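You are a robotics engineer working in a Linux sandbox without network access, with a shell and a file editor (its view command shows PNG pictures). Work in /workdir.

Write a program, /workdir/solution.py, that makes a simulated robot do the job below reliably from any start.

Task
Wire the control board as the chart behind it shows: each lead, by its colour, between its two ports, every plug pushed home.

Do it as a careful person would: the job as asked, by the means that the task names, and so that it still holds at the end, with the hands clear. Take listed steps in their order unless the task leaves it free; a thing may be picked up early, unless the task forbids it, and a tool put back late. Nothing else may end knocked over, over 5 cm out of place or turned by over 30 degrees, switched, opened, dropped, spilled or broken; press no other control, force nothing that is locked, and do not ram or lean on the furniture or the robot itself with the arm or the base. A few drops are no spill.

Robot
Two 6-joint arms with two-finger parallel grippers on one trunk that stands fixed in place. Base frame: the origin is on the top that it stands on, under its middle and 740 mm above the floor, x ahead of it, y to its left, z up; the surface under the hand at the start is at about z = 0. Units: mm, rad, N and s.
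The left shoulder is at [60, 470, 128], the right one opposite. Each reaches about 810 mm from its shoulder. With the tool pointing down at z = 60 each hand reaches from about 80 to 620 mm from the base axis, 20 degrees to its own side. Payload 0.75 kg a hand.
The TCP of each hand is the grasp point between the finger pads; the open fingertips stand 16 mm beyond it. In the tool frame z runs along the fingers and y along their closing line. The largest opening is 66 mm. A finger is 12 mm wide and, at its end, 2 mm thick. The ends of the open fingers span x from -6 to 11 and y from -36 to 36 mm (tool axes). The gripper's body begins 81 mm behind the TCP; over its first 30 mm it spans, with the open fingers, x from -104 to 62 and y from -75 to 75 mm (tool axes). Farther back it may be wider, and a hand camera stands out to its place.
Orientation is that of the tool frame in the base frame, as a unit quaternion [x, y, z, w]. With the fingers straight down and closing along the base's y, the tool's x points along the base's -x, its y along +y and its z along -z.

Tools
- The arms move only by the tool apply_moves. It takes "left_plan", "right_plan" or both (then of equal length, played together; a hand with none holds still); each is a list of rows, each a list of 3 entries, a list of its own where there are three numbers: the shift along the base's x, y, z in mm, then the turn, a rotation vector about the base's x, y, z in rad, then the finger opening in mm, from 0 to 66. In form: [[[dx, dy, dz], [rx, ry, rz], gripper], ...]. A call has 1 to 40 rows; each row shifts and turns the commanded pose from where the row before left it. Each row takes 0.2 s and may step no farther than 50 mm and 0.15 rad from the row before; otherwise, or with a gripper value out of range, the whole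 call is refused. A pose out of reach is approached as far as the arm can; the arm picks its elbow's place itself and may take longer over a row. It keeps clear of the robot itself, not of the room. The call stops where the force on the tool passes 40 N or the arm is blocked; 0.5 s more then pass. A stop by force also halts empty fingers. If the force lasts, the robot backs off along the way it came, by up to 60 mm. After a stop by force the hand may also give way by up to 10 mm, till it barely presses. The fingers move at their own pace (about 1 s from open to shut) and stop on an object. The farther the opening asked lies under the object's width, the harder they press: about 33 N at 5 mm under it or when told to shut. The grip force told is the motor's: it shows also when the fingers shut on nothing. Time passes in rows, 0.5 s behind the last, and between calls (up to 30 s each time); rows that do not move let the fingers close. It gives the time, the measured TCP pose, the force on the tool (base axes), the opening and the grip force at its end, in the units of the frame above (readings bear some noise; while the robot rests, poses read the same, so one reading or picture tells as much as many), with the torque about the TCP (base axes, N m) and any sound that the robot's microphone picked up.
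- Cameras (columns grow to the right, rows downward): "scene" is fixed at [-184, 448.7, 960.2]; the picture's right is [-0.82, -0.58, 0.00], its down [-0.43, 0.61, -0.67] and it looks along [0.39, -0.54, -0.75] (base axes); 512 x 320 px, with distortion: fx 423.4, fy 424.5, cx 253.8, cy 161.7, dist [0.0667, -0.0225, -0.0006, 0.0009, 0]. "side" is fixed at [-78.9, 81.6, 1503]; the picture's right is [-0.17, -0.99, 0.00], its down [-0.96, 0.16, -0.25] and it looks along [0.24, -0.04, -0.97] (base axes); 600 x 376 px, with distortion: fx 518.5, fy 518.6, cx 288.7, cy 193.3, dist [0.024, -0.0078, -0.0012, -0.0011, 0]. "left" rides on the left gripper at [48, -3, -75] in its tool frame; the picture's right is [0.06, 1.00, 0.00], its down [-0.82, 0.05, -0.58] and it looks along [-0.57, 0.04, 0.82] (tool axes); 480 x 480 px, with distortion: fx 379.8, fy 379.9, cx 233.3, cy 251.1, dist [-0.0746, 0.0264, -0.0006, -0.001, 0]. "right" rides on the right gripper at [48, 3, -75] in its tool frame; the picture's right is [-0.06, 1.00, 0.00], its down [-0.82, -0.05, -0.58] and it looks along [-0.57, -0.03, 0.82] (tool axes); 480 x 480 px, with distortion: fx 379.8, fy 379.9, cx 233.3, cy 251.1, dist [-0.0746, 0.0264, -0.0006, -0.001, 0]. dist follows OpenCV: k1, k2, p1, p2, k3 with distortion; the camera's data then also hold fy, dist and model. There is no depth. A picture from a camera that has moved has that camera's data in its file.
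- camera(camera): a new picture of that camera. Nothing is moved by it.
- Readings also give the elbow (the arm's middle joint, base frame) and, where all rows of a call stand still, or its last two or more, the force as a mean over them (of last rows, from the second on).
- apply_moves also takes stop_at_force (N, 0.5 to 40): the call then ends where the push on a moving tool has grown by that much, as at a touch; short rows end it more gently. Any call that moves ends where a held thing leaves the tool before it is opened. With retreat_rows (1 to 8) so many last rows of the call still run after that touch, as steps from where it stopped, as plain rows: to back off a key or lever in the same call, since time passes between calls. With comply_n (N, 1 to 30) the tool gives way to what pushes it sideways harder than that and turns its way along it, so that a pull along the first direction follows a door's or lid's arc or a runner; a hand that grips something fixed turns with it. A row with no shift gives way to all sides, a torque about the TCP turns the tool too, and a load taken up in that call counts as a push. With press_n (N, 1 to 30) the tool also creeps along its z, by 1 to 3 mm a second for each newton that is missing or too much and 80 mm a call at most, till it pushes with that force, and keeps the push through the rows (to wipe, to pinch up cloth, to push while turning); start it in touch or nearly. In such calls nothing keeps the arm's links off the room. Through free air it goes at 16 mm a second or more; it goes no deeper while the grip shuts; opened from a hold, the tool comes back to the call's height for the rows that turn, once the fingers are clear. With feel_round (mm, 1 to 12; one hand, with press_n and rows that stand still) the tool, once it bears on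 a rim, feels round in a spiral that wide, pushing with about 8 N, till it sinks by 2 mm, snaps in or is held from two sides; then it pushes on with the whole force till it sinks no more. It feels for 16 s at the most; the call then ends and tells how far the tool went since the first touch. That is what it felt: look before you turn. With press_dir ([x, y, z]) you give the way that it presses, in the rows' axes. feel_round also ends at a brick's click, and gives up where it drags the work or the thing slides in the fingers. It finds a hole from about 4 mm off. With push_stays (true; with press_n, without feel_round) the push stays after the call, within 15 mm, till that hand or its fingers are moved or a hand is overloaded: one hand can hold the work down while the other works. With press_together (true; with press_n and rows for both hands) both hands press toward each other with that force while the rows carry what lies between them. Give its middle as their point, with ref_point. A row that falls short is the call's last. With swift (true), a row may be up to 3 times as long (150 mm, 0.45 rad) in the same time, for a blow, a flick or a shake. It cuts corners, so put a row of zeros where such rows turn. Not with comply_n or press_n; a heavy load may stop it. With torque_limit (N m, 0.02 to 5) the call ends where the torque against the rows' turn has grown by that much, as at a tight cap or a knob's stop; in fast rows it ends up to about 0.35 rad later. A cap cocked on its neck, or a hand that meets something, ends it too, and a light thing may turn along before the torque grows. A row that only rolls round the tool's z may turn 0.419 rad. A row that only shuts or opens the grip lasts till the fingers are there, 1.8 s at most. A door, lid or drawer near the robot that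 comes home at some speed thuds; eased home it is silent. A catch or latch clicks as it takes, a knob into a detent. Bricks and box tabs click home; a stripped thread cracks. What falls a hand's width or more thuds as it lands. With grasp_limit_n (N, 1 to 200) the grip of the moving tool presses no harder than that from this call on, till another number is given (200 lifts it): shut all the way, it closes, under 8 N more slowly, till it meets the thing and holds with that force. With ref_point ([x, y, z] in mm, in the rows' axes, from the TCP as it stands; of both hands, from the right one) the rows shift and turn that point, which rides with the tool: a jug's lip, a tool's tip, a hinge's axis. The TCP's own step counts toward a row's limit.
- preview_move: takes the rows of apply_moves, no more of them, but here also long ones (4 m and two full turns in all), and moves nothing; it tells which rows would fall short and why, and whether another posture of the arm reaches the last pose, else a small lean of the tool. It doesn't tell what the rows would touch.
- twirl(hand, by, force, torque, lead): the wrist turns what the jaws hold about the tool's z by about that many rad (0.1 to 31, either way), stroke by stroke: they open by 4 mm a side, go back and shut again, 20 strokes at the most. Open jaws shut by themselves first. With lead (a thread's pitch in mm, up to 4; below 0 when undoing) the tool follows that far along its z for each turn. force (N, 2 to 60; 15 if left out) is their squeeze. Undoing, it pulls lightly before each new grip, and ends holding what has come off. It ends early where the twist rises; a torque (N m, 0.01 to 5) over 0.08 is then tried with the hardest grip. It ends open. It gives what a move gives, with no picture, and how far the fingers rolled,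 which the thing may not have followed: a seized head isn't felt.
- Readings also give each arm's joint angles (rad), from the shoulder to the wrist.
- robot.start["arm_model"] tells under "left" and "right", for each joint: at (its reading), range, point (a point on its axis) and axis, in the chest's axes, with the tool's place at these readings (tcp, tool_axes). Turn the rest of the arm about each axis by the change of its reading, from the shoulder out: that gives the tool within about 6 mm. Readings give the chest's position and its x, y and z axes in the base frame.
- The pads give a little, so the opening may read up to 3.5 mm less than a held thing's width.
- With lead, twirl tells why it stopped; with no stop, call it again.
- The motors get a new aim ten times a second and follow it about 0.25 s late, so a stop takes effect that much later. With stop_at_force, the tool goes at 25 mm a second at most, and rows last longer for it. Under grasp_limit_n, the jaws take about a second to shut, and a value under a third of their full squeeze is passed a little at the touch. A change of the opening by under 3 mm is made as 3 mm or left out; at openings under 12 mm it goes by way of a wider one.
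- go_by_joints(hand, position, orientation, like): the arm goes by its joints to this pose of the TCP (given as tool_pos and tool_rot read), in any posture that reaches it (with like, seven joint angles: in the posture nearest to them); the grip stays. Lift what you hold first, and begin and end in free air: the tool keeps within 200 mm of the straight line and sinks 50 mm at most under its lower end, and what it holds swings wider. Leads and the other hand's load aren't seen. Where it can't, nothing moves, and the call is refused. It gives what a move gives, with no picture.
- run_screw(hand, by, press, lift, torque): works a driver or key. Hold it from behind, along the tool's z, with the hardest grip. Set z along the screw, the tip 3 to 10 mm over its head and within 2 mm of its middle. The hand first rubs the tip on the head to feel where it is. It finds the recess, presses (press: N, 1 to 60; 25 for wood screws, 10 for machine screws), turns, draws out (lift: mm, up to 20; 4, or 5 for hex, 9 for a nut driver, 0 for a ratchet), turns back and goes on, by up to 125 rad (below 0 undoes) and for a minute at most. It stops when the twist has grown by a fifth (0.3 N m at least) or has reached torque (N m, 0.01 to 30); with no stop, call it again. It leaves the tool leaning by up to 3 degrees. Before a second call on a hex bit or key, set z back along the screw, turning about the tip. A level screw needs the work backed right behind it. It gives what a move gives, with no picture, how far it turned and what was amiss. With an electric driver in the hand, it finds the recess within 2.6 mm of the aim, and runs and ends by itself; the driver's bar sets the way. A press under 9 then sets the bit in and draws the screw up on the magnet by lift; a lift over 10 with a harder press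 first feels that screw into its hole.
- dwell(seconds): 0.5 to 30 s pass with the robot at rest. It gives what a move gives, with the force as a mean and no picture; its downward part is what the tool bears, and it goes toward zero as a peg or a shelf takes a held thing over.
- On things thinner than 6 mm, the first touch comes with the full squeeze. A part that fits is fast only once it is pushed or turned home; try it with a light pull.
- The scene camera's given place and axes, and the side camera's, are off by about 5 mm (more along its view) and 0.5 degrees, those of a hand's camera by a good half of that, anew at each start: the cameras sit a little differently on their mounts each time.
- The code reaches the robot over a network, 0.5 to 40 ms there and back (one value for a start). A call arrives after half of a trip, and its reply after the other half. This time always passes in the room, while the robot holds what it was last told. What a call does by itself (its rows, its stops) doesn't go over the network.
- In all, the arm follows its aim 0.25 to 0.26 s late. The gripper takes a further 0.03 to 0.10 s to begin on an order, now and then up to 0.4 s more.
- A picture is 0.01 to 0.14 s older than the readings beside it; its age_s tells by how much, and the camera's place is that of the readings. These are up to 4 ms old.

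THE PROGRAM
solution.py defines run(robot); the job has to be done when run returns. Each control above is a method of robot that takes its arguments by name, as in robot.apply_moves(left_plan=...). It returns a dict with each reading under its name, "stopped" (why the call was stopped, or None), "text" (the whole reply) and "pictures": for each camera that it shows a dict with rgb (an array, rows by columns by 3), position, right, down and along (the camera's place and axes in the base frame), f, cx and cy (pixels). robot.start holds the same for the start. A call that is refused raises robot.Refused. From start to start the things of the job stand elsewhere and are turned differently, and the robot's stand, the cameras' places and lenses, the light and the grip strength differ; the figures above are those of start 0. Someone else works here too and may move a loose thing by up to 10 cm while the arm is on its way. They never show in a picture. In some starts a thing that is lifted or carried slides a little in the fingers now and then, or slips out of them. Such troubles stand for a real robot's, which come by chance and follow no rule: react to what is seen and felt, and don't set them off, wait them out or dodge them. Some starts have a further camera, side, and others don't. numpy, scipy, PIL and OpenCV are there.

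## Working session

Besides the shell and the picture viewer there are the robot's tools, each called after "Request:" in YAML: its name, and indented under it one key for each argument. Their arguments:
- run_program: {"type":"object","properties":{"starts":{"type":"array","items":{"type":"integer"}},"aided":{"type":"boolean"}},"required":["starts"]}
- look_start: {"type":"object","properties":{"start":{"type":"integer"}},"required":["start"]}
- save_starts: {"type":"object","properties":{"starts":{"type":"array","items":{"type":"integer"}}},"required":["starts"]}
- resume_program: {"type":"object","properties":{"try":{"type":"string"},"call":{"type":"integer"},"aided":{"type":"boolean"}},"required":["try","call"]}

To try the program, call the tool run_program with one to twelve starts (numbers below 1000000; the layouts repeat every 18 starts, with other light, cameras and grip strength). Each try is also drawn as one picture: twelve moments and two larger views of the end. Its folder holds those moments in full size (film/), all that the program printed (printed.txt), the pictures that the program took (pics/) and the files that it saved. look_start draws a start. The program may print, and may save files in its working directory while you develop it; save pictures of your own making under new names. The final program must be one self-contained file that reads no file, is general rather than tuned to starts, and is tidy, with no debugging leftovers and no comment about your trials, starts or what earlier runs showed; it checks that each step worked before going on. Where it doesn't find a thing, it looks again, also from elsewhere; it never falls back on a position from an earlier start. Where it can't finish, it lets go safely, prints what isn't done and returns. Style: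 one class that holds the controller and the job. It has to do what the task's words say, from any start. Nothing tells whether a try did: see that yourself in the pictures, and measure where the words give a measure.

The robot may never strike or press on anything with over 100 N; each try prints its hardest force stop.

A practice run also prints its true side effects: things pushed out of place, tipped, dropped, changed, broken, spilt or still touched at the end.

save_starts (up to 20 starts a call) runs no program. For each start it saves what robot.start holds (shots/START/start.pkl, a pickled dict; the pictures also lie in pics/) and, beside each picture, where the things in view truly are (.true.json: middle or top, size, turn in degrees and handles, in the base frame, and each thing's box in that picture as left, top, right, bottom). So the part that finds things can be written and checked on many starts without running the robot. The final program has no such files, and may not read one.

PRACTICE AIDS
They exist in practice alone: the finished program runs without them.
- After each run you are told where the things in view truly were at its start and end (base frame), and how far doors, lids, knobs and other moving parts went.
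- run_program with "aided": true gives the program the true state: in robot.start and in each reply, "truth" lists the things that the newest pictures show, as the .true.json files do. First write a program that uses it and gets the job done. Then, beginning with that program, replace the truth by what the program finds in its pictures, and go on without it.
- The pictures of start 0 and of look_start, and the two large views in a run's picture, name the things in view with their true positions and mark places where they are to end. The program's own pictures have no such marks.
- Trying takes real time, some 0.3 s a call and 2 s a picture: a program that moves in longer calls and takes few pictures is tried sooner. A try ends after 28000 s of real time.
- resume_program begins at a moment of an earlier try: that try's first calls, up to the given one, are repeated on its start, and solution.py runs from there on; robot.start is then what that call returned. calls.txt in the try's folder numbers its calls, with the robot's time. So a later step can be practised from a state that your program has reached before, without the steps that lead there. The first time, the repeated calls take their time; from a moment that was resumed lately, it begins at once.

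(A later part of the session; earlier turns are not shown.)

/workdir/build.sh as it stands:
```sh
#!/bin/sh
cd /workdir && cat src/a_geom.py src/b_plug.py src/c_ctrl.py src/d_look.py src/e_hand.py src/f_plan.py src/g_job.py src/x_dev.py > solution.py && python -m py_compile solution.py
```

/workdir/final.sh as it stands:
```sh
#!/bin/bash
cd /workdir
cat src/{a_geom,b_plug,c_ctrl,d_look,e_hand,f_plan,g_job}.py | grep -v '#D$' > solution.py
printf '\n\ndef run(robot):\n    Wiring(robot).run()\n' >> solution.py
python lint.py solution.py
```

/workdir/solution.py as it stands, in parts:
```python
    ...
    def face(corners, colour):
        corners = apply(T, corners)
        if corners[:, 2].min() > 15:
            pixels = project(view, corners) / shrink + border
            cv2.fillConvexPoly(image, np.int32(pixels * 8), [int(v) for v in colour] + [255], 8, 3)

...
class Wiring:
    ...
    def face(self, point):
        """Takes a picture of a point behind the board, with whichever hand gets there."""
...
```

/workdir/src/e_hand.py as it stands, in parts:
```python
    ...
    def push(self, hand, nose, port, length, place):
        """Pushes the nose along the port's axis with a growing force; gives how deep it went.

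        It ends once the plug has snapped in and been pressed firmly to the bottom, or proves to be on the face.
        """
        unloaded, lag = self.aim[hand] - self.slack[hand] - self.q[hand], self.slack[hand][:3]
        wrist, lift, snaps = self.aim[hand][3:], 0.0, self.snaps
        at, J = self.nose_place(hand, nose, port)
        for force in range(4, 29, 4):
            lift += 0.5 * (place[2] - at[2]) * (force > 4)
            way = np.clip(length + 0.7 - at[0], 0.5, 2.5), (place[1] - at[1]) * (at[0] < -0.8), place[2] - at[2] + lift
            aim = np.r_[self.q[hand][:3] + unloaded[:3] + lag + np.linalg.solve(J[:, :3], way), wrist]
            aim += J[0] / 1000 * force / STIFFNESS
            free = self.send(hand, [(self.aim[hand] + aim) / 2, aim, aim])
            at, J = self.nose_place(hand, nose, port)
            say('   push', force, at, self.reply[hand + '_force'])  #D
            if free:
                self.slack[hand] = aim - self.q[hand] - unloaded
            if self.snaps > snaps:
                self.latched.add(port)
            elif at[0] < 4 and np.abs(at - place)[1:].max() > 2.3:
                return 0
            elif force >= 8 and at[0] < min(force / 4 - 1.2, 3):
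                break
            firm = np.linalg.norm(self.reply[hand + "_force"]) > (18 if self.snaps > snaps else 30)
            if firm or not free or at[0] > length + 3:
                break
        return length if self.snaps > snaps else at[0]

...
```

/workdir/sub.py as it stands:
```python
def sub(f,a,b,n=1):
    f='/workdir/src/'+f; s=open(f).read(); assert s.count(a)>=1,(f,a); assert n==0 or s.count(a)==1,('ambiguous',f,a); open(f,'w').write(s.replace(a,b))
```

View /workdir/v/a.png

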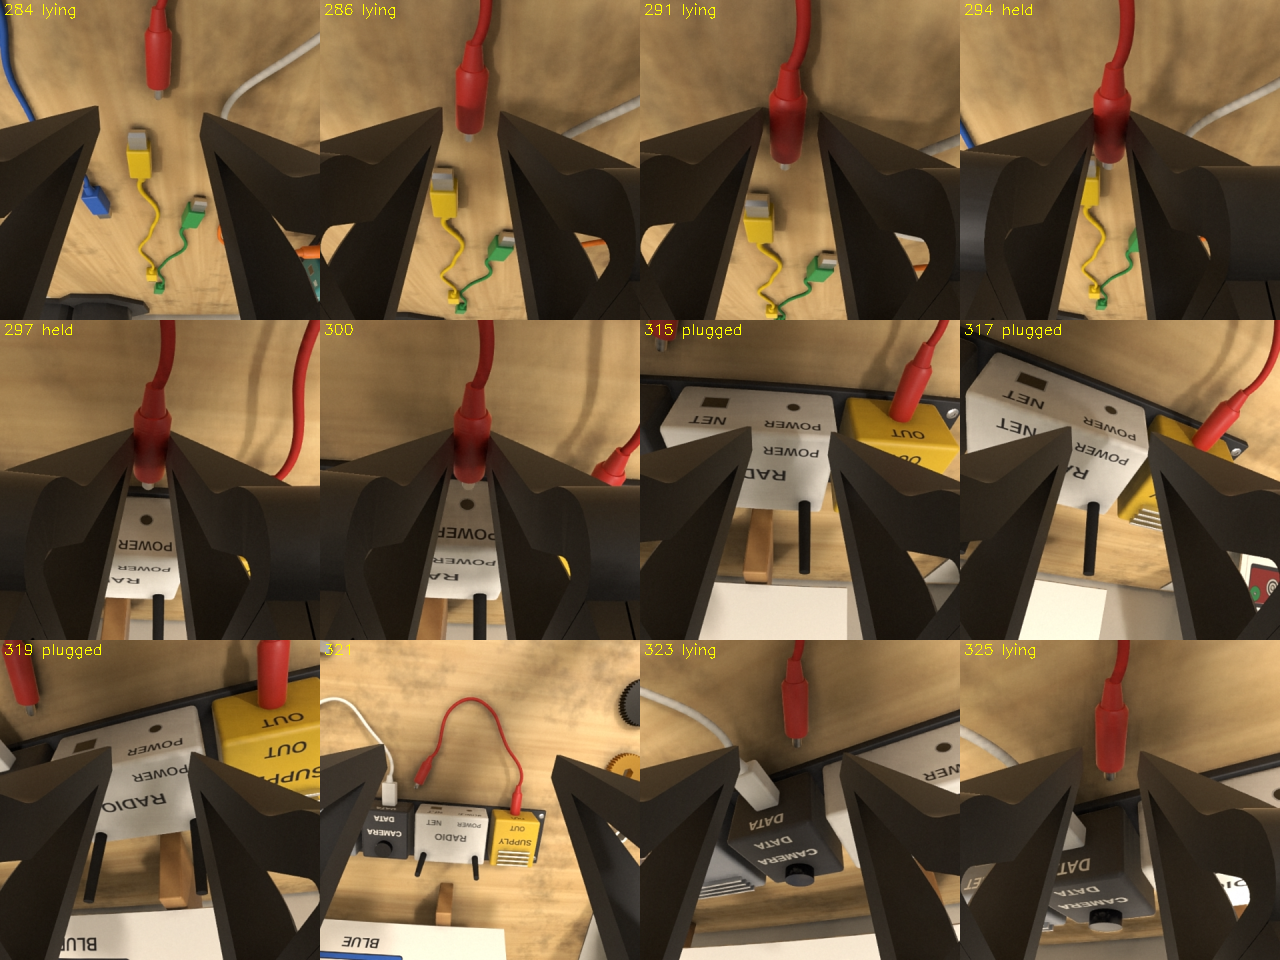

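View /workdir/runs/036_start219/film.png

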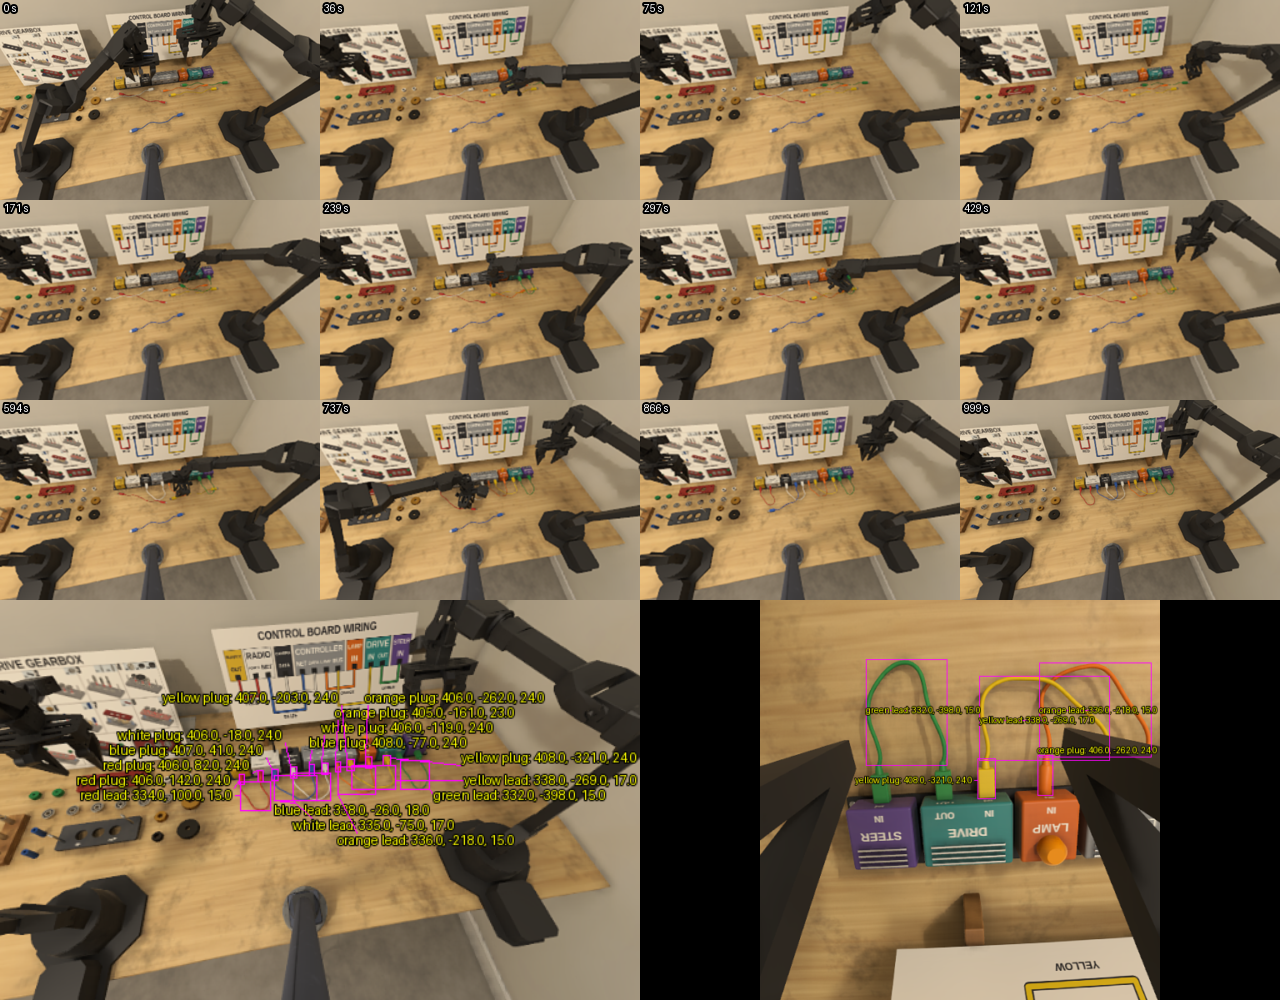

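```bash
cd /workdir && python - <<'EOF'
import glob,re,numpy as np
num=r'\s*([-\d.]+)'
out=[]
for d in sorted(glob.glob('/workdir/runs/0[23][0-9]_start*')):
    if int(d.split('/')[-1][:3])<25: continue
    try: lines=open(d+'/out.txt').read().split('\n')
    except: continue
    seq=[];snap=False;first=False
    for k,l in enumerate(lines):
        m=re.search(r'push (\d+) \['+num*3,l)
        if 'crept' in l: first=True
        if m:
            if m[1]=='4': seq=[]; snap='snap' in lines[k-1]
            seq.append([float(m[i]) for i in (1,2,3,4)])
        elif 'heard: snap' in l: snap=True
        elif seq and ('plugged' in l or 'held' in l):
            a=np.array(seq); pm=re.search(r'plugged (\d+) ([\d.]+) \['+num,l)
            pre=a[:-1] if snap else a
            dev=np.abs(pre[:,2:]).max() if len(pre) else 0
            if pm: out.append((dev,snap,first,d.split('/')[-1],l.split()[0],pm[1],pm[2],pm[3],a[-1].tolist()))
            seq=[];first=False;snap=False
print(len(out))
for o in sorted(out,reverse=True)[:22]: print(o)
print('no snap, first push:',sum(1 for o in out if o[2] and not o[1]),'of which empty',[o for o in out if o[2] and not o[1] and float(o[6])<0.3])
EOF
```

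```text
975
(np.float64(8.5), False, True, '032_start145', '[107]', '6', '1.0', '-4.6', [28.0, 12.8, 0.6, 8.5])
(np.float64(8.3), False, True, '030_start112', '[315]', '8', '0.09', '-4.9', [28.0, 12.2, -0.1, 8.3])
(np.float64(8.0), False, True, '026_start66', '[196]', '8', '0.68', '-4.2', [28.0, 16.3, -0.7, 8.0])
(np.float64(7.7), False, True, '032_start147', '[433]', '0', '1.0', '-5.8', [28.0, 14.0, -0.4, 7.7])
(np.float64(6.6), False, True, '025_start51', '[531]', '7', '1.0', '-6.3', [28.0, 11.8, -0.8, 6.6])
(np.float64(6.5), False, False, '025_start51', '[548]', '7', '1.0', '-5.8', [28.0, 16.4, -0.6, 6.5])
(np.float64(6.4), False, True, '031_start115', '[462]', '1', '0.93', '-4.5', [28.0, 15.7, 0.2, 6.4])
(np.float64(6.2), False, True, '026_start54', '[375]', '0', '1.0', '-5.6', [28.0, 13.2, 0.8, 6.2])
(np.float64(6.1), False, True, '036_start227', '[315]', '1', '0.0', '0.', [28.0, 11.9, 0.2, 6.1])
(np.float64(5.5), False, True, '036_start232', '[327]', '6', '1.0', '-5.', [28.0, 8.8, -0.6, 5.5])
(np.float64(5.4), False, True, '030_start107', '[544]', '7', '1.0', '-6.2', [28.0, 12.6, -0.5, 5.4])
(np.float64(5.3), False, True, '031_start122', '[477]', '0', '1.0', '-5.8', [28.0, 10.7, 0.2, 5.3])
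(np.float64(5.0), False, True, '031_start115', '[408]', '0', '1.0', '-4.7', [24.0, 13.2, 0.4, 5.0])
(np.float64(5.0), False, True, '031_start113', '[366]', '0', '1.0', '-4.6', [28.0, 11.9, -0.1, 5.0])
(np.float64(4.9), False, True, '031_start115', '[100]', '6', '1.0', '-5.3', [28.0, 8.0, -0.2, 4.9])
(np.float64(4.3), False, False, '026_start57', '[1027]', '5', '0.82', '-0.2', [28.0, 7.7, -2.2, -3.4])
(np.float64(4.2), False, True, '032_start160', '[193]', '0', '1.0', '-4.9', [28.0, 8.1, 0.4, 3.6])
(np.float64(4.2), False, True, '026_start55', '[254]', '0', '0.98', '-4.5', [28.0, 9.6, 0.4, 3.9])
(np.float64(3.9), True, False, '032_start147', '[449]', '0', '0.9', '0.7', [24.0, 9.7, 0.8, 5.0])
(np.float64(3.8), False, True, '025_start45', '[330]', '6', '1.0', '-5.7', [28.0, 5.6, 0.2, 3.8])
(np.float64(3.7), False, True, '032_start160', '[337]', '6', '1.0', '-4.5', [28.0, 5.0, 0.0, 3.7])
(np.float64(3.6), False, False, '026_start57', '[991]', '3', '0.17', '-1.7', [4.0, 1.3, -1.7, -3.6])
no snap, first push: 36 of which empty [(np.float64(8.3), False, True, '030_start112', '[315]', '8', '0.09', '-4.9', [28.0, 12.2, -0.1, 8.3]), (np.float64(6.1), False, True, '036_start227', '[315]', '1', '0.0', '0.', [28.0, 11.9, 0.2, 6.1])]
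```

```bash
cd /workdir && python - <<'EOF'
import glob,re,numpy as np
num=r'\s*([-\d.]+)'
out=[]
for d in sorted(glob.glob('/workdir/runs/0[23][0-9]_start*')):
    if int(d.split('/')[-1][:3])<25: continue
    try: lines=open(d+'/out.txt').read().split('\n')
    except: continue
    seq=[];snap=None;first=False
    for k,l in enumerate(lines):
        m=re.search(r'push (\d+) \['+num*3,l)
        if 'crept' in l: first=True
        if m:
            if m[1]=='4': seq=[]; snap=0 if 'snap' in lines[k-1] else None
            seq.append([float(m[i]) for i in (1,2,3,4)])
        elif 'heard: snap' in l: snap=len(seq)
        elif seq and ('plugged' in l or 'held' in l):
            a=np.array(seq); pm=re.search(r'plugged (\d+) ([\d.]+) \['+num,l)
            pre=a[:snap]
            dev=np.abs(pre[:,2:]).max() if len(pre) else 0
            if pm: out.append((dev,snap is not None,first,d.split('/')[-1],pm[1],pm[2],pm[3],' '.join(f'{x[1]:.1f}/{x[3]:.1f}' for x in a)))
            seq=[];first=False;snap=None
for lo,hi in ((0,1),(1,1.5),(1.5,2),(2,2.5),(2.5,3),(3,3.5),(3.5,99)):
    s=[o for o in out if lo<=o[0]<hi and o[2]]; print(lo,hi,len(s),'snapped',sum(o[1] for o in s))
for o in sorted(out,reverse=True):
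    if o[0]>2.2 and o[2]: print(o[1],*o[3:])
EOF
```

```text
0 1 689 snapped 683
1 1.5 177 snapped 171
1.5 2 20 snapped 18
2 2.5 2 snapped 2
2.5 3 0 snapped 0
3 3.5 4 snapped 0
3.5 99 18 snapped 0
False 032_start145 6 1.0 -4.6 -0.8/1.6 1.4/2.1 4.0/2.9 4.1/3.8 4.6/5.0 7.0/5.7 12.8/8.5
False 030_start112 8 0.09 -4.9 0.2/0.3 1.2/1.0 2.7/1.9 4.0/2.7 4.3/3.4 5.0/4.1 12.2/8.3
False 026_start66 8 0.68 -4.2 1.1/1.1 2.2/2.0 5.0/3.5 5.1/3.1 5.4/3.4 8.3/5.2 16.3/8.0
False 032_start147 0 1.0 -5.8 1.0/0.5 3.0/1.5 4.3/2.8 4.8/3.4 5.3/3.8 7.6/5.5 14.0/7.7
False 025_start51 7 1.0 -6.3 0.7/0.9 1.8/1.5 2.1/2.0 4.3/3.7 6.3/4.9 8.2/5.2 11.8/6.6
False 031_start115 1 0.93 -4.5 0.9/0.8 3.4/2.1 4.8/3.1 4.9/3.5 5.9/3.4 10.8/5.0 15.7/6.4
False 026_start54 0 1.0 -5.6 -0.8/-0.0 0.8/0.6 4.1/3.0 4.7/3.9 6.7/4.9 10.5/6.2 13.2/6.2
False 036_start227 1 0.0 0. 1.1/1.1 2.2/0.9 3.8/1.5 4.0/1.5 4.8/2.2 7.4/3.8 11.9/6.1
False 036_start232 6 1.0 -5. -0.9/-0.4 1.0/0.3 2.1/0.6 4.0/1.8 4.8/2.3 5.5/3.0 8.8/5.5
False 030_start107 7 1.0 -6.2 0.3/0.6 1.2/1.2 1.8/1.9 5.1/3.1 6.6/4.8 8.2/5.2 12.6/5.4
False 031_start122 0 1.0 -5.8 -0.5/0.4 1.2/1.1 2.2/1.7 4.0/3.3 4.7/4.5 6.3/4.4 10.7/5.3
False 031_start115 0 1.0 -4.7 0.5/0.2 2.7/2.2 4.4/2.9 5.1/2.6 6.8/3.5 13.2/5.0
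False 031_start113 0 1.0 -4.6 -0.7/0.7 1.4/2.0 4.1/2.9 4.2/3.4 5.4/4.0 7.5/3.9 11.9/5.0
False 031_start115 6 1.0 -5.3 -0.2/0.4 2.2/1.9 4.1/2.3 4.3/2.6 5.1/3.1 5.8/3.8 8.0/4.9
False 032_start160 0 1.0 -4.9 0.3/1.0 1.1/1.0 1.9/1.2 4.3/2.8 5.3/3.8 5.6/4.2 8.1/3.6
False 026_start55 0 0.98 -4.5 0.6/0.3 1.0/0.6 2.4/1.4 4.4/3.2 5.1/3.5 8.1/4.2 9.6/3.9
False 025_start45 6 1.0 -5.7 -0.4/0.2 2.0/1.3 3.4/2.2 3.3/2.1 4.3/2.5 4.6/3.4 5.6/3.8
False 032_start160 6 1.0 -4.5 -0.0/0.2 0.8/0.5 2.4/1.4 3.9/1.9 4.3/2.1 4.6/2.6 5.0/3.7
False 025_start48 8 0.72 -4.2 0.5/-0.1 0.9/0.4 3.1/2.1 4.5/2.9 4.9/3.4 5.2/3.1 5.5/3.4
False 025_start43 6 1.0 -0.7 -0.4/0.2 0.8/0.9 4.5/1.7 4.9/2.1 5.9/2.2 5.9/2.2 8.2/3.2
False 036_start217 8 0.72 -4.2 0.3/1.0 1.4/1.4 2.2/1.5 4.2/1.7 5.4/2.6 5.6/2.9 5.7/3.0
False 026_start61 8 0.68 -3.2 1.3/-0.4 1.4/0.4 1.8/1.3 3.2/1.6 4.7/2.2 5.0/2.5 6.0/3.0
```

```bash
cd /workdir && python - <<'EOF'
from sub import sub
sub('e_hand.py', '''            elif at[0] < 4 and np.abs(at - place)[1:].max() > 2.3:
                return 0
''', '''            elif np.abs(at - place)[1:].max() > 2.3:
                return 0 if at[0] < 4 else at[0]
''')
sub('e_hand.py', '''        It ends once the plug has snapped in and been pressed firmly to the bottom, or proves to be on the face.
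''', '''        It ends once the plug has snapped in and been pressed to the bottom, strays off the axis or is on the face.
''')
EOF
./build.sh && ./final.sh && sed -n '/def push/,/def insert/p' solution.py
```

```text
1962 lines; longest 120 ; over 120: 0
    def push(self, hand, nose, port, length, place):
        """Pushes the nose along the port's axis with a growing force; gives how deep it went.

        It ends once the plug has snapped in and been pressed to the bottom, strays off the axis or is on the face.
        """
        unloaded, lag = self.aim[hand] - self.slack[hand] - self.q[hand], self.slack[hand][:3]
        wrist, lift, snaps = self.aim[hand][3:], 0.0, self.snaps
        at, J = self.nose_place(hand, nose, port)
        for force in range(4, 29, 4):
            lift += 0.5 * (place[2] - at[2]) * (force > 4)
            way = np.clip(length + 0.7 - at[0], 0.5, 2.5), (place[1] - at[1]) * (at[0] < -0.8), place[2] - at[2] + lift
            aim = np.r_[self.q[hand][:3] + unloaded[:3] + lag + np.linalg.solve(J[:, :3], way), wrist]
            aim += J[0] / 1000 * force / STIFFNESS
            free = self.send(hand, [(self.aim[hand] + aim) / 2, aim, aim])
            at, J = self.nose_place(hand, nose, port)
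            if free:
                self.slack[hand] = aim - self.q[hand] - unloaded
            if self.snaps > snaps:
                self.latched.add(port)
            elif np.abs(at - place)[1:].max() > 2.3:
                return 0 if at[0] < 4 else at[0]
            elif force >= 8 and at[0] < min(force / 4 - 1.2, 3):
                break
            firm = np.linalg.norm(self.reply[hand + "_force"]) > (18 if self.snaps > snaps else 30)
            if firm or not free or at[0] > length + 3:
                break
        return length if self.snaps > snaps else at[0]

    def insert(self, hand, colour, held, port):
```

Request:
run_program:
  starts: [3600,3601,3603,3605,3607,3609,3611,3614,3616,3617,3621,3627]

```text
start 3600: the program ran to its end; ended at 946 s after 695 calls; force stops 0; side effects: none; picture: runs/037_start3600/film.png
truly, at the start (base frame, mm): red lead middle [329.0, -38.0, 3.0]; red plug middle [325.0, 93.0, 6.0], turned 2.0 degrees; red plug middle [333.0, -168.0, 6.0], turned -178.0 degrees; blue lead middle [178.0, -41.0, 3.0]; blue plug middle [159.0, 90.0, 7.0], turned 8.0 degrees; blue plug middle [197.0, -172.0, 7.0], turned -172.0 degrees; white lead middle [378.0, -72.0, 3.0]; white plug middle [366.0, 58.0, 6.0], turned 5.0 degrees; white plug middle [389.0, -202.0, 6.0], turned -175.0 degrees; orange lead middle [346.0, -389.0, 3.0]; orange plug middle [346.0, -259.0, 6.0], turned 0.0 degrees; orange plug middle [345.0, -520.0, 6.0], turned 180.0 degrees; yellow lead middle [248.0, -290.0, 3.0]; yellow plug middle [250.0, -158.0, 7.0], turned -1.0 degrees; yellow plug middle [246.0, -423.0, 7.0], turned 179.0 degrees; green lead middle [305.0, -408.0, 3.0]
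truly, at the end (base frame, mm): red lead middle [334.0, 50.0, 14.0]; red plug middle [406.0, 92.0, 24.0], turned -89.0 degrees; red plug middle [406.0, 33.0, 23.0], turned -89.0 degrees; blue lead middle [338.0, -75.0, 17.0]; blue plug middle [408.0, -9.0, 24.0], turned -90.0 degrees; blue plug middle [408.0, -127.0, 24.0], turned -90.0 degrees; white lead middle [336.0, -126.0, 15.0]; white plug middle [406.0, -68.0, 24.0], turned -90.0 degrees; white plug middle [405.0, -169.0, 24.0], turned -90.0 degrees; orange lead middle [336.0, -262.0, 14.0]; orange plug middle [406.0, -211.0, 24.0], turned -91.0 degrees; orange plug middle [406.0, -312.0, 24.0], turned -90.0 degrees; yellow lead middle [338.0, -319.0, 19.0]; yellow plug middle [408.0, -253.0, 24.0], turned -90.0 degrees; yellow plug middle [408.0, -371.0, 24.0], turned -90.0 degrees; green lead middle [332.0, -450.0, 16.0]
All leads are wired.

start 3601: the program ran to its end; ended at 1040 s after 694 calls; force stops 0; side effects: none; picture: runs/037_start3601/film.png
truly, at the start (base frame, mm): red lead middle [258.0, 214.0, 3.0]; red plug middle [207.0, 334.0, 6.0], turned 19.0 degrees; red plug middle [326.0, 104.0, 6.0], turned -143.0 degrees; blue lead middle [139.0, 168.0, 3.0]; blue plug middle [126.0, 300.0, 7.0], turned 6.0 degrees; blue plug middle [152.0, 36.0, 7.0], turned -174.0 degrees; white lead middle [264.0, 231.0, 5.0]; white plug middle [296.0, 357.0, 6.0], turned -19.0 degrees; white plug middle [263.0, 103.0, 6.0], turned -172.0 degrees; orange lead middle [333.0, -208.0, 3.0]; orange plug middle [323.0, -77.0, 6.0], turned 4.0 degrees; orange plug middle [343.0, -338.0, 6.0], turned -176.0 degrees; yellow lead middle [110.0, -107.0, 3.0]; yellow plug middle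 [105.0, 25.0, 7.0], turned 2.0 degrees; yellow plug middle [116.0, -239.0, 7.0], turned -178.0 degrees; green lead middle [233.0, -103.0, 3.0]
truly, at the end (base frame, mm): red lead middle [285.0, 250.0, 13.0]; red plug middle [356.0, 292.0, 24.0], turned -89.0 degrees; red plug middle [356.0, 233.0, 24.0], turned -88.0 degrees; blue lead middle [288.0, 124.0, 18.0]; blue plug middle [357.0, 191.0, 24.0], turned -90.0 degrees; blue plug middle [357.0, 73.0, 24.0], turned -88.0 degrees; white lead middle [286.0, 74.0, 15.0]; white plug middle [355.0, 132.0, 24.0], turned -90.0 degrees; white plug middle [355.0, 31.0, 24.0], turned -90.0 degrees; orange lead middle [287.0, -69.0, 14.0]; orange plug middle [355.0, -11.0, 23.0], turned -91.0 degrees; orange plug middle [356.0, -112.0, 24.0], turned -90.0 degrees; yellow lead middle [288.0, -118.0, 17.0]; yellow plug middle [357.0, -53.0, 24.0], turned -91.0 degrees; yellow plug middle [357.0, -171.0, 24.0], turned -90.0 degrees; green lead middle [282.0, -249.0, 17.0]
All leads are wired.

start 3603: the program ran to its end; ended at 1103 s after 737 calls; force stops 0; side effects: none; picture: runs/037_start3603/film.png
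truly, at the start (base frame, mm): red lead middle [330.0, 20.0, 3.0]; red plug middle [380.0, 141.0, 6.0], turned -22.0 degrees; red plug middle [281.0, -101.0, 6.0], turned 158.0 degrees; blue lead middle [161.0, -51.0, 3.0]; blue plug middle [138.0, 79.0, 7.0], turned 10.0 degrees; blue plug middle [185.0, -182.0, 7.0], turned -170.0 degrees; white lead middle [363.0, 85.0, 4.0]; white plug middle [354.0, 217.0, 6.0], turned 7.0 degrees; white plug middle [384.0, -43.0, 6.0], turned -173.0 degrees; orange lead middle [361.0, -260.0, 3.0]; orange plug middle [362.0, -130.0, 6.0], turned 0.0 degrees; orange plug middle [360.0, -391.0, 6.0], turned 180.0 degrees; yellow lead middle [322.0, -302.0, 3.0]; yellow plug middle [321.0, -170.0, 7.0], turned 0.0 degrees; yellow plug middle [323.0, -435.0, 7.0], turned -180.0 degrees; green lead middle [373.0, -389.0, 3.0]
truly, at the end (base frame, mm): red lead middle [334.0, 101.0, 15.0]; red plug middle [406.0, 142.0, 24.0], turned -90.0 degrees; red plug middle [406.0, 83.0, 24.0], turned -88.0 degrees; blue lead middle [338.0, -25.0, 18.0]; blue plug middle [407.0, 41.0, 24.0], turned -90.0 degrees; blue plug middle [407.0, -77.0, 24.0], turned -90.0 degrees; white lead middle [335.0, -75.0, 17.0]; white plug middle [405.0, -18.0, 24.0], turned -90.0 degrees; white plug middle [406.0, -119.0, 24.0], turned -90.0 degrees; orange lead middle [336.0, -217.0, 15.0]; orange plug middle [406.0, -160.0, 23.0], turned -92.0 degrees; orange plug middle [406.0, -262.0, 24.0], turned -90.0 degrees; yellow lead middle [340.0, -270.0, 19.0]; yellow plug middle [408.0, -203.0, 24.0], turned -90.0 degrees; yellow plug middle [408.0, -321.0, 24.0], turned -90.0 degrees; green lead middle [332.0, -398.0, 15.0]
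All leads are wired.

start 3605: the program ran to its end; ended at 1017 s after 692 calls; force stops 0; side effects: none; picture: runs/037_start3605/film.png
truly, at the start (base frame, mm): red lead middle [242.0, 37.0, 3.0]; red plug middle [239.0, 168.0, 6.0], turned 1.0 degrees; red plug middle [246.0, -94.0, 6.0], turned -179.0 degrees; blue lead middle [122.0, -15.0, 3.0]; blue plug middle [164.0, 110.0, 7.0], turned -19.0 degrees; blue plug middle [79.0, -141.0, 7.0], turned 161.0 degrees; white lead middle [294.0, 56.0, 3.0]; white plug middle [285.0, 186.0, 6.0], turned 4.0 degrees; white plug middle [304.0, -74.0, 6.0], turned -176.0 degrees; orange lead middle [323.0, -319.0, 4.0]; orange plug middle [339.0, -188.0, 6.0], turned -3.0 degrees; orange plug middle [324.0, -449.0, 6.0], turned 177.0 degrees; yellow lead middle [288.0, -431.0, 3.0]; yellow plug middle [329.0, -305.0, 7.0], turned -18.0 degrees; yellow plug middle [246.0, -557.0, 7.0], turned 162.0 degrees; green lead middle [202.0, -339.0, 3.0]
truly, at the end (base frame, mm): red lead middle [284.0, 100.0, 16.0]; red plug middle [356.0, 142.0, 24.0], turned -89.0 degrees; red plug middle [356.0, 83.0, 24.0], turned -89.0 degrees; blue lead middle [287.0, -24.0, 17.0]; blue plug middle [357.0, 41.0, 24.0], turned -90.0 degrees; blue plug middle [357.0, -77.0, 24.0], turned -91.0 degrees; white lead middle [286.0, -77.0, 15.0]; white plug middle [355.0, -18.0, 23.0], turned -90.0 degrees; white plug middle [356.0, -119.0, 24.0], turned -90.0 degrees; orange lead middle [286.0, -219.0, 15.0]; orange plug middle [356.0, -160.0, 24.0], turned -92.0 degrees; orange plug middle [356.0, -262.0, 24.0], turned -90.0 degrees; yellow lead middle [288.0, -269.0, 18.0]; yellow plug middle [358.0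, -203.0, 24.0], turned -90.0 degrees; yellow plug middle [358.0, -321.0, 24.0], turned -90.0 degrees; green lead middle [283.0, -400.0, 17.0]
All leads are wired.

start 3607: the program ran to its end; ended at 906 s after 613 calls; force stops 0; side effects: none; picture: runs/037_start3607/film.png
truly, at the start (base frame, mm): red lead middle [227.0, 176.0, 3.0]; red plug middle [230.0, 307.0, 6.0], turned -2.0 degrees; red plug middle [223.0, 46.0, 6.0], turned 178.0 degrees; blue lead middle [154.0, 34.0, 3.0]; blue plug middle [165.0, 166.0, 7.0], turned -5.0 degrees; blue plug middle [142.0, -98.0, 7.0], turned 175.0 degrees; white lead middle [290.0, 132.0, 3.0]; white plug middle [301.0, 262.0, 6.0], turned -5.0 degrees; white plug middle [278.0, 2.0, 6.0], turned 175.0 degrees; orange lead middle [316.0, -274.0, 3.0]; orange plug middle [305.0, -144.0, 6.0], turned 5.0 degrees; orange plug middle [328.0, -404.0, 6.0], turned -175.0 degrees; yellow lead middle [172.0, -143.0, 3.0]; yellow plug middle [172.0, -10.0, 7.0], turned 0.0 degrees; yellow plug middle [173.0, -275.0, 7.0], turned -180.0 degrees; green lead middle [242.0, -230.0, 3.0]
truly, at the end (base frame, mm): red lead middle [284.0, 200.0, 16.0]; red plug middle [356.0, 242.0, 24.0], turned -90.0 degrees; red plug middle [356.0, 183.0, 24.0], turned -89.0 degrees; blue lead middle [288.0, 75.0, 18.0]; blue plug middle [357.0, 141.0, 24.0], turned -90.0 degrees; blue plug middle [357.0, 23.0, 24.0], turned -90.0 degrees; white lead middle [286.0, 24.0, 15.0]; white plug middle [355.0, 82.0, 23.0], turned -90.0 degrees; white plug middle [355.0, -19.0, 24.0], turned -90.0 degrees; orange lead middle [286.0, -117.0, 14.0]; orange plug middle [356.0, -61.0, 24.0], turned -91.0 degrees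; orange plug middle [356.0, -162.0, 23.0], turned -92.0 degrees; yellow lead middle [288.0, -168.0, 20.0]; yellow plug middle [357.0, -103.0, 24.0], turned -91.0 degrees; yellow plug middle [358.0, -221.0, 24.0], turned -90.0 degrees; green lead middle [282.0, -300.0, 17.0]
All leads are wired.

start 3609: the program ran to its end; ended at 2724 s after 1583 calls; force stops 0; side effects: none; picture: runs/037_start3609/film.png
truly, at the start (base frame, mm): red lead middle [250.0, 166.0, 3.0]; red plug middle [239.0, 296.0, 6.0], turned 5.0 degrees; red plug middle [261.0, 36.0, 6.0], turned -175.0 degrees; blue lead middle [153.0, 130.0, 3.0]; blue plug middle [161.0, 262.0, 7.0], turned -3.0 degrees; blue plug middle [145.0, -2.0, 7.0], turned 177.0 degrees; white lead middle [335.0, 182.0, 3.0]; white plug middle [334.0, 312.0, 6.0], turned 1.0 degrees; white plug middle [337.0, 51.0, 6.0], turned -179.0 degrees; orange lead middle [294.0, -190.0, 3.0]; orange plug middle [305.0, -61.0, 6.0], turned -2.0 degrees; orange plug middle [286.0, -319.0, 6.0], turned -179.0 degrees; yellow lead middle [185.0, -165.0, 3.0]; yellow plug middle [185.0, -32.0, 7.0], turned 0.0 degrees; yellow plug middle [185.0, -297.0, 7.0], turned -180.0 degrees; green lead middle [297.0, -217.0, 5.0]
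truly, at the end (base frame, mm): red lead middle [284.0, 250.0, 16.0]; red plug middle [356.0, 292.0, 24.0], turned -90.0 degrees; red plug middle [356.0, 233.0, 24.0], turned -88.0 degrees; blue lead middle [288.0, 124.0, 18.0]; blue plug middle [357.0, 191.0, 24.0], turned -89.0 degrees; blue plug middle [357.0, 73.0, 24.0], turned -89.0 degrees; white lead middle [286.0, 74.0, 15.0]; white plug middle [355.0, 132.0, 24.0], turned -90.0 degrees; white plug middle [355.0, 31.0, 24.0], turned -90.0 degrees; orange lead middle [287.0, -69.0, 12.0]; orange plug middle [355.0, -11.0, 23.0], turned -91.0 degrees; orange plug middle [356.0, -112.0, 24.0], turned -91.0 degrees; yellow lead middle [292.0, -123.0, 17.0]; yellow plug middle [357.0, -53.0, 24.0], turned -90.0 degrees; yellow plug middle [357.0, -171.0, 25.0], turned -90.0 degrees; green lead middle [142.0, -261.0, 14.0]
Not done: leads not wired or not home: green

start 3611: the program ran to its end; ended at 824 s after 643 calls; force stops 0; side effects: none; picture: runs/037_start3611/film.png
truly, at the start (base frame, mm): red lead middle [309.0, 215.0, 3.0]; red plug middle [338.0, 342.0, 6.0], turned -13.0 degrees; red plug middle [281.0, 87.0, 6.0], turned 167.0 degrees; blue lead middle [185.0, 112.0, 3.0]; blue plug middle [178.0, 244.0, 7.0], turned 3.0 degrees; blue plug middle [192.0, -21.0, 7.0], turned -177.0 degrees; white lead middle [371.0, 195.0, 3.0]; white plug middle [374.0, 325.0, 6.0], turned -1.0 degrees; white plug middle [368.0, 64.0, 6.0], turned 179.0 degrees; orange lead middle [351.0, -194.0, 3.0]; orange plug middle [336.0, -64.0, 6.0], turned 7.0 degrees; orange plug middle [367.0, -324.0, 6.0], turned -173.0 degrees; yellow lead middle [227.0, -98.0, 3.0]; yellow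 plug middle [242.0, 34.0, 7.0], turned -7.0 degrees; yellow plug middle [211.0, -230.0, 7.0], turned 173.0 degrees; green lead middle [245.0, -179.0, 3.0]
truly, at the end (base frame, mm): red lead middle [334.0, 250.0, 18.0]; red plug middle [406.0, 292.0, 24.0], turned -90.0 degrees; red plug middle [406.0, 233.0, 25.0], turned -89.0 degrees; blue lead middle [338.0, 124.0, 18.0]; blue plug middle [407.0, 191.0, 24.0], turned -89.0 degrees; blue plug middle [407.0, 73.0, 24.0], turned -89.0 degrees; white lead middle [336.0, 74.0, 15.0]; white plug middle [406.0, 132.0, 24.0], turned -90.0 degrees; white plug middle [405.0, 31.0, 24.0], turned -90.0 degrees; orange lead middle [336.0, -69.0, 15.0]; orange plug middle [406.0, -11.0, 24.0], turned -90.0 degrees; orange plug middle [406.0, -112.0, 23.0], turned -90.0 degrees; yellow lead middle [338.0, -119.0, 17.0]; yellow plug middle [408.0, -53.0, 24.0], turned -90.0 degrees; yellow plug middle [408.0, -171.0, 24.0], turned -90.0 degrees; green lead middle [332.0, -250.0, 16.0]
All leads are wired.

start 3614: the program ran to its end; ended at 1008 s after 700 calls; force stops 0; side effects: none; picture: runs/037_start3614/film.png
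truly, at the start (base frame, mm): red lead middle [294.0, 162.0, 3.0]; red plug middle [288.0, 293.0, 6.0], turned 3.0 degrees; red plug middle [300.0, 32.0, 6.0], turned -177.0 degrees; blue lead middle [164.0, 82.0, 3.0]; blue plug middle [167.0, 215.0, 7.0], turned -2.0 degrees; blue plug middle [160.0, -50.0, 7.0], turned 178.0 degrees; white lead middle [348.0, 147.0, 3.0]; white plug middle [357.0, 277.0, 6.0], turned -4.0 degrees; white plug middle [339.0, 17.0, 6.0], turned 176.0 degrees; orange lead middle [394.0, -266.0, 3.0]; orange plug middle [391.0, -135.0, 6.0], turned 1.0 degrees; orange plug middle [396.0, -397.0, 6.0], turned -179.0 degrees; yellow lead middle [196.0, -229.0, 3.0]; yellow plug middle [211.0, -98.0, 7.0], turned -7.0 degrees; yellow plug middle [180.0, -361.0, 7.0], turned 173.0 degrees; green lead middle [295.0, -247.0, 3.0]
truly, at the end (base frame, mm): red lead middle [334.0, 201.0, 14.0]; red plug middle [406.0, 242.0, 24.0], turned -90.0 degrees; red plug middle [406.0, 183.0, 23.0], turned -89.0 degrees; blue lead middle [338.0, 74.0, 18.0]; blue plug middle [408.0, 141.0, 24.0], turned -90.0 degrees; blue plug middle [407.0, 23.0, 24.0], turned -89.0 degrees; white lead middle [336.0, 24.0, 15.0]; white plug middle [406.0, 82.0, 24.0], turned -90.0 degrees; white plug middle [405.0, -19.0, 24.0], turned -90.0 degrees; orange lead middle [336.0, -120.0, 16.0]; orange plug middle [406.0, -61.0, 24.0], turned -90.0 degrees; orange plug middle [406.0, -162.0, 24.0], turned -90.0 degrees; yellow lead middle [338.0, -170.0, 18.0]; yellow plug middle [407.0, -103.0, 24.0], turned -90.0 degrees; yellow plug middle [408.0, -221.0, 24.0], turned -90.0 degrees; green lead middle [332.0, -298.0, 15.0]
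All leads are wired.

start 3616: the program ran to its end; ended at 843 s after 581 calls; force stops 0; side effects: none; picture: runs/037_start3616/film.png
truly, at the start (base frame, mm): red lead middle [341.0, 24.0, 3.0]; red plug middle [320.0, 152.0, 6.0], turned 9.0 degrees; red plug middle [362.0, -105.0, 6.0], turned -171.0 degrees; blue lead middle [211.0, 31.0, 3.0]; blue plug middle [231.0, 162.0, 7.0], turned -9.0 degrees; blue plug middle [190.0, -100.0, 7.0], turned 171.0 degrees; white lead middle [382.0, -76.0, 3.0]; white plug middle [375.0, 54.0, 6.0], turned 3.0 degrees; white plug middle [388.0, -206.0, 6.0], turned -177.0 degrees; orange lead middle [327.0, -214.0, 3.0]; orange plug middle [329.0, -83.0, 6.0], turned 0.0 degrees; orange plug middle [321.0, -344.0, 6.0], turned 176.0 degrees; yellow lead middle [241.0, -338.0, 3.0]; yellow plug middle [242.0, -206.0, 7.0], turned 0.0 degrees; yellow plug middle [241.0, -471.0, 7.0], turned 180.0 degrees; green lead middle [308.0, -345.0, 3.0]
truly, at the end (base frame, mm): red lead middle [335.0, 101.0, 13.0]; red plug middle [406.0, 142.0, 24.0], turned -90.0 degrees; red plug middle [406.0, 83.0, 24.0], turned -90.0 degrees; blue lead middle [338.0, -26.0, 18.0]; blue plug middle [407.0, 41.0, 24.0], turned -90.0 degrees; blue plug middle [408.0, -77.0, 24.0], turned -90.0 degrees; white lead middle [336.0, -77.0, 16.0]; white plug middle [406.0, -18.0, 24.0], turned -90.0 degrees; white plug middle [405.0, -119.0, 24.0], turned -90.0 degrees; orange lead middle [336.0, -217.0, 22.0]; orange plug middle [406.0, -161.0, 24.0], turned -90.0 degrees; orange plug middle [406.0, -262.0, 24.0], turned -91.0 degrees; yellow lead middle [338.0, -270.0, 18.0]; yellow plug middle [408.0, -203.0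, 24.0], turned -90.0 degrees; yellow plug middle [407.0, -321.0, 24.0], turned -90.0 degrees; green lead middle [332.0, -401.0, 18.0]
All leads are wired.

start 3617: the program ran to its end; ended at 806 s after 573 calls; force stops 0; side effects: none; picture: runs/037_start3617/film.png
truly, at the start (base frame, mm): red lead middle [303.0, 124.0, 3.0]; red plug middle [308.0, 255.0, 6.0], turned -3.0 degrees; red plug middle [297.0, -7.0, 6.0], turned 177.0 degrees; blue lead middle [166.0, 64.0, 4.0]; blue plug middle [182.0, 195.0, 7.0], turned -8.0 degrees; blue plug middle [146.0, -68.0, 7.0], turned 172.0 degrees; white lead middle [365.0, 128.0, 3.0]; white plug middle [369.0, 258.0, 6.0], turned -2.0 degrees; white plug middle [362.0, -3.0, 6.0], turned 178.0 degrees; orange lead middle [348.0, -257.0, 3.0]; orange plug middle [357.0, -126.0, 6.0], turned -4.0 degrees; orange plug middle [338.0, -387.0, 6.0], turned 176.0 degrees; yellow lead middle [166.0, -108.0, 3.0]; yellow plug middle [136.0, 21.0, 7.0], turned 13.0 degrees; yellow plug middle [195.0, -238.0, 7.0], turned -167.0 degrees; green lead middle [386.0, -229.0, 3.0]
truly, at the end (base frame, mm): red lead middle [334.0, 200.0, 13.0]; red plug middle [406.0, 242.0, 24.0], turned -89.0 degrees; red plug middle [405.0, 183.0, 23.0], turned -88.0 degrees; blue lead middle [338.0, 75.0, 18.0]; blue plug middle [407.0, 141.0, 24.0], turned -90.0 degrees; blue plug middle [407.0, 23.0, 24.0], turned -89.0 degrees; white lead middle [336.0, 23.0, 16.0]; white plug middle [405.0, 82.0, 24.0], turned -90.0 degrees; white plug middle [406.0, -19.0, 24.0], turned -90.0 degrees; orange lead middle [336.0, -119.0, 16.0]; orange plug middle [406.0, -61.0, 24.0], turned -90.0 degrees; orange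 plug middle [406.0, -161.0, 24.0], turned -91.0 degrees; yellow lead middle [338.0, -169.0, 18.0]; yellow plug middle [407.0, -103.0, 24.0], turned -91.0 degrees; yellow plug middle [408.0, -221.0, 24.0], turned -90.0 degrees; green lead middle [332.0, -299.0, 16.0]
All leads are wired.

start 3621: the program ran to its end; ended at 883 s after 604 calls; force stops 0; side effects: none; picture: runs/037_start3621/film.png
truly, at the start (base frame, mm): red lead middle [330.0, 20.0, 3.0]; red plug middle [380.0, 141.0, 6.0], turned -22.0 degrees; red plug middle [281.0, -101.0, 6.0], turned 158.0 degrees; blue lead middle [161.0, -51.0, 3.0]; blue plug middle [138.0, 79.0, 7.0], turned 10.0 degrees; blue plug middle [185.0, -182.0, 7.0], turned -170.0 degrees; white lead middle [363.0, 85.0, 4.0]; white plug middle [354.0, 216.0, 6.0], turned 7.0 degrees; white plug middle [384.0, -43.0, 6.0], turned -173.0 degrees; orange lead middle [361.0, -261.0, 3.0]; orange plug middle [362.0, -130.0, 6.0], turned 0.0 degrees; orange plug middle [360.0, -391.0, 6.0], turned 180.0 degrees; yellow lead middle [322.0, -302.0, 3.0]; yellow plug middle [321.0, -170.0, 7.0], turned 0.0 degrees; yellow plug middle [323.0, -435.0, 7.0], turned -180.0 degrees; green lead middle [373.0, -390.0, 3.0]
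truly, at the end (base frame, mm): red lead middle [334.0, 101.0, 14.0]; red plug middle [406.0, 142.0, 24.0], turned -89.0 degrees; red plug middle [406.0, 83.0, 24.0], turned -89.0 degrees; blue lead middle [338.0, -25.0, 18.0]; blue plug middle [407.0, 41.0, 24.0], turned -90.0 degrees; blue plug middle [407.0, -77.0, 24.0], turned -90.0 degrees; white lead middle [335.0, -73.0, 17.0]; white plug middle [405.0, -18.0, 24.0], turned -90.0 degrees; white plug middle [406.0, -119.0, 24.0], turned -90.0 degrees; orange lead middle [338.0, -216.0, 21.0]; orange plug middle [406.0, -161.0, 24.0], turned -90.0 degrees; orange plug middle [406.0, -262.0, 24.0], turned -90.0 degrees; yellow lead middle [338.0, -270.0, 19.0]; yellow plug middle [407.0, -203.0, 24.0], turned -90.0 degrees; yellow plug middle [408.0, -321.0, 24.0], turned -90.0 degrees; green lead middle [332.0, -400.0, 16.0]
All leads are wired.

start 3627: the program ran to its end; ended at 1138 s after 700 calls; force stops 0; side effects: none; picture: runs/037_start3627/film.png
truly, at the start (base frame, mm): red lead middle [250.0, 166.0, 3.0]; red plug middle [239.0, 296.0, 6.0], turned 5.0 degrees; red plug middle [261.0, 36.0, 6.0], turned -175.0 degrees; blue lead middle [153.0, 130.0, 3.0]; blue plug middle [161.0, 262.0, 7.0], turned -3.0 degrees; blue plug middle [145.0, -2.0, 7.0], turned 177.0 degrees; white lead middle [335.0, 182.0, 3.0]; white plug middle [334.0, 312.0, 6.0], turned 1.0 degrees; white plug middle [337.0, 51.0, 6.0], turned -179.0 degrees; orange lead middle [294.0, -190.0, 3.0]; orange plug middle [305.0, -61.0, 6.0], turned -2.0 degrees; orange plug middle [286.0, -319.0, 6.0], turned -179.0 degrees; yellow lead middle [185.0, -165.0, 3.0]; yellow plug middle [185.0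, -32.0, 7.0], turned 0.0 degrees; yellow plug middle [185.0, -297.0, 7.0], turned -180.0 degrees; green lead middle [297.0, -217.0, 5.0]
truly, at the end (base frame, mm): red lead middle [284.0, 250.0, 16.0]; red plug middle [356.0, 292.0, 24.0], turned -89.0 degrees; red plug middle [356.0, 233.0, 24.0], turned -89.0 degrees; blue lead middle [288.0, 124.0, 18.0]; blue plug middle [357.0, 191.0, 24.0], turned -89.0 degrees; blue plug middle [357.0, 73.0, 24.0], turned -89.0 degrees; white lead middle [286.0, 74.0, 16.0]; white plug middle [355.0, 132.0, 24.0], turned -90.0 degrees; white plug middle [355.0, 31.0, 24.0], turned -89.0 degrees; orange lead middle [286.0, -66.0, 15.0]; orange plug middle [356.0, -11.0, 24.0], turned -90.0 degrees; orange plug middle [356.0, -111.0, 24.0], turned -91.0 degrees; yellow lead middle [287.0, -118.0, 21.0]; yellow plug middle [357.0, -53.0, 24.0], turned -90.0 degrees; yellow plug middle [357.0, -171.0, 24.0], turned -91.0 degrees; green lead middle [284.0, -254.0, 17.0]
All leads are wired.
```

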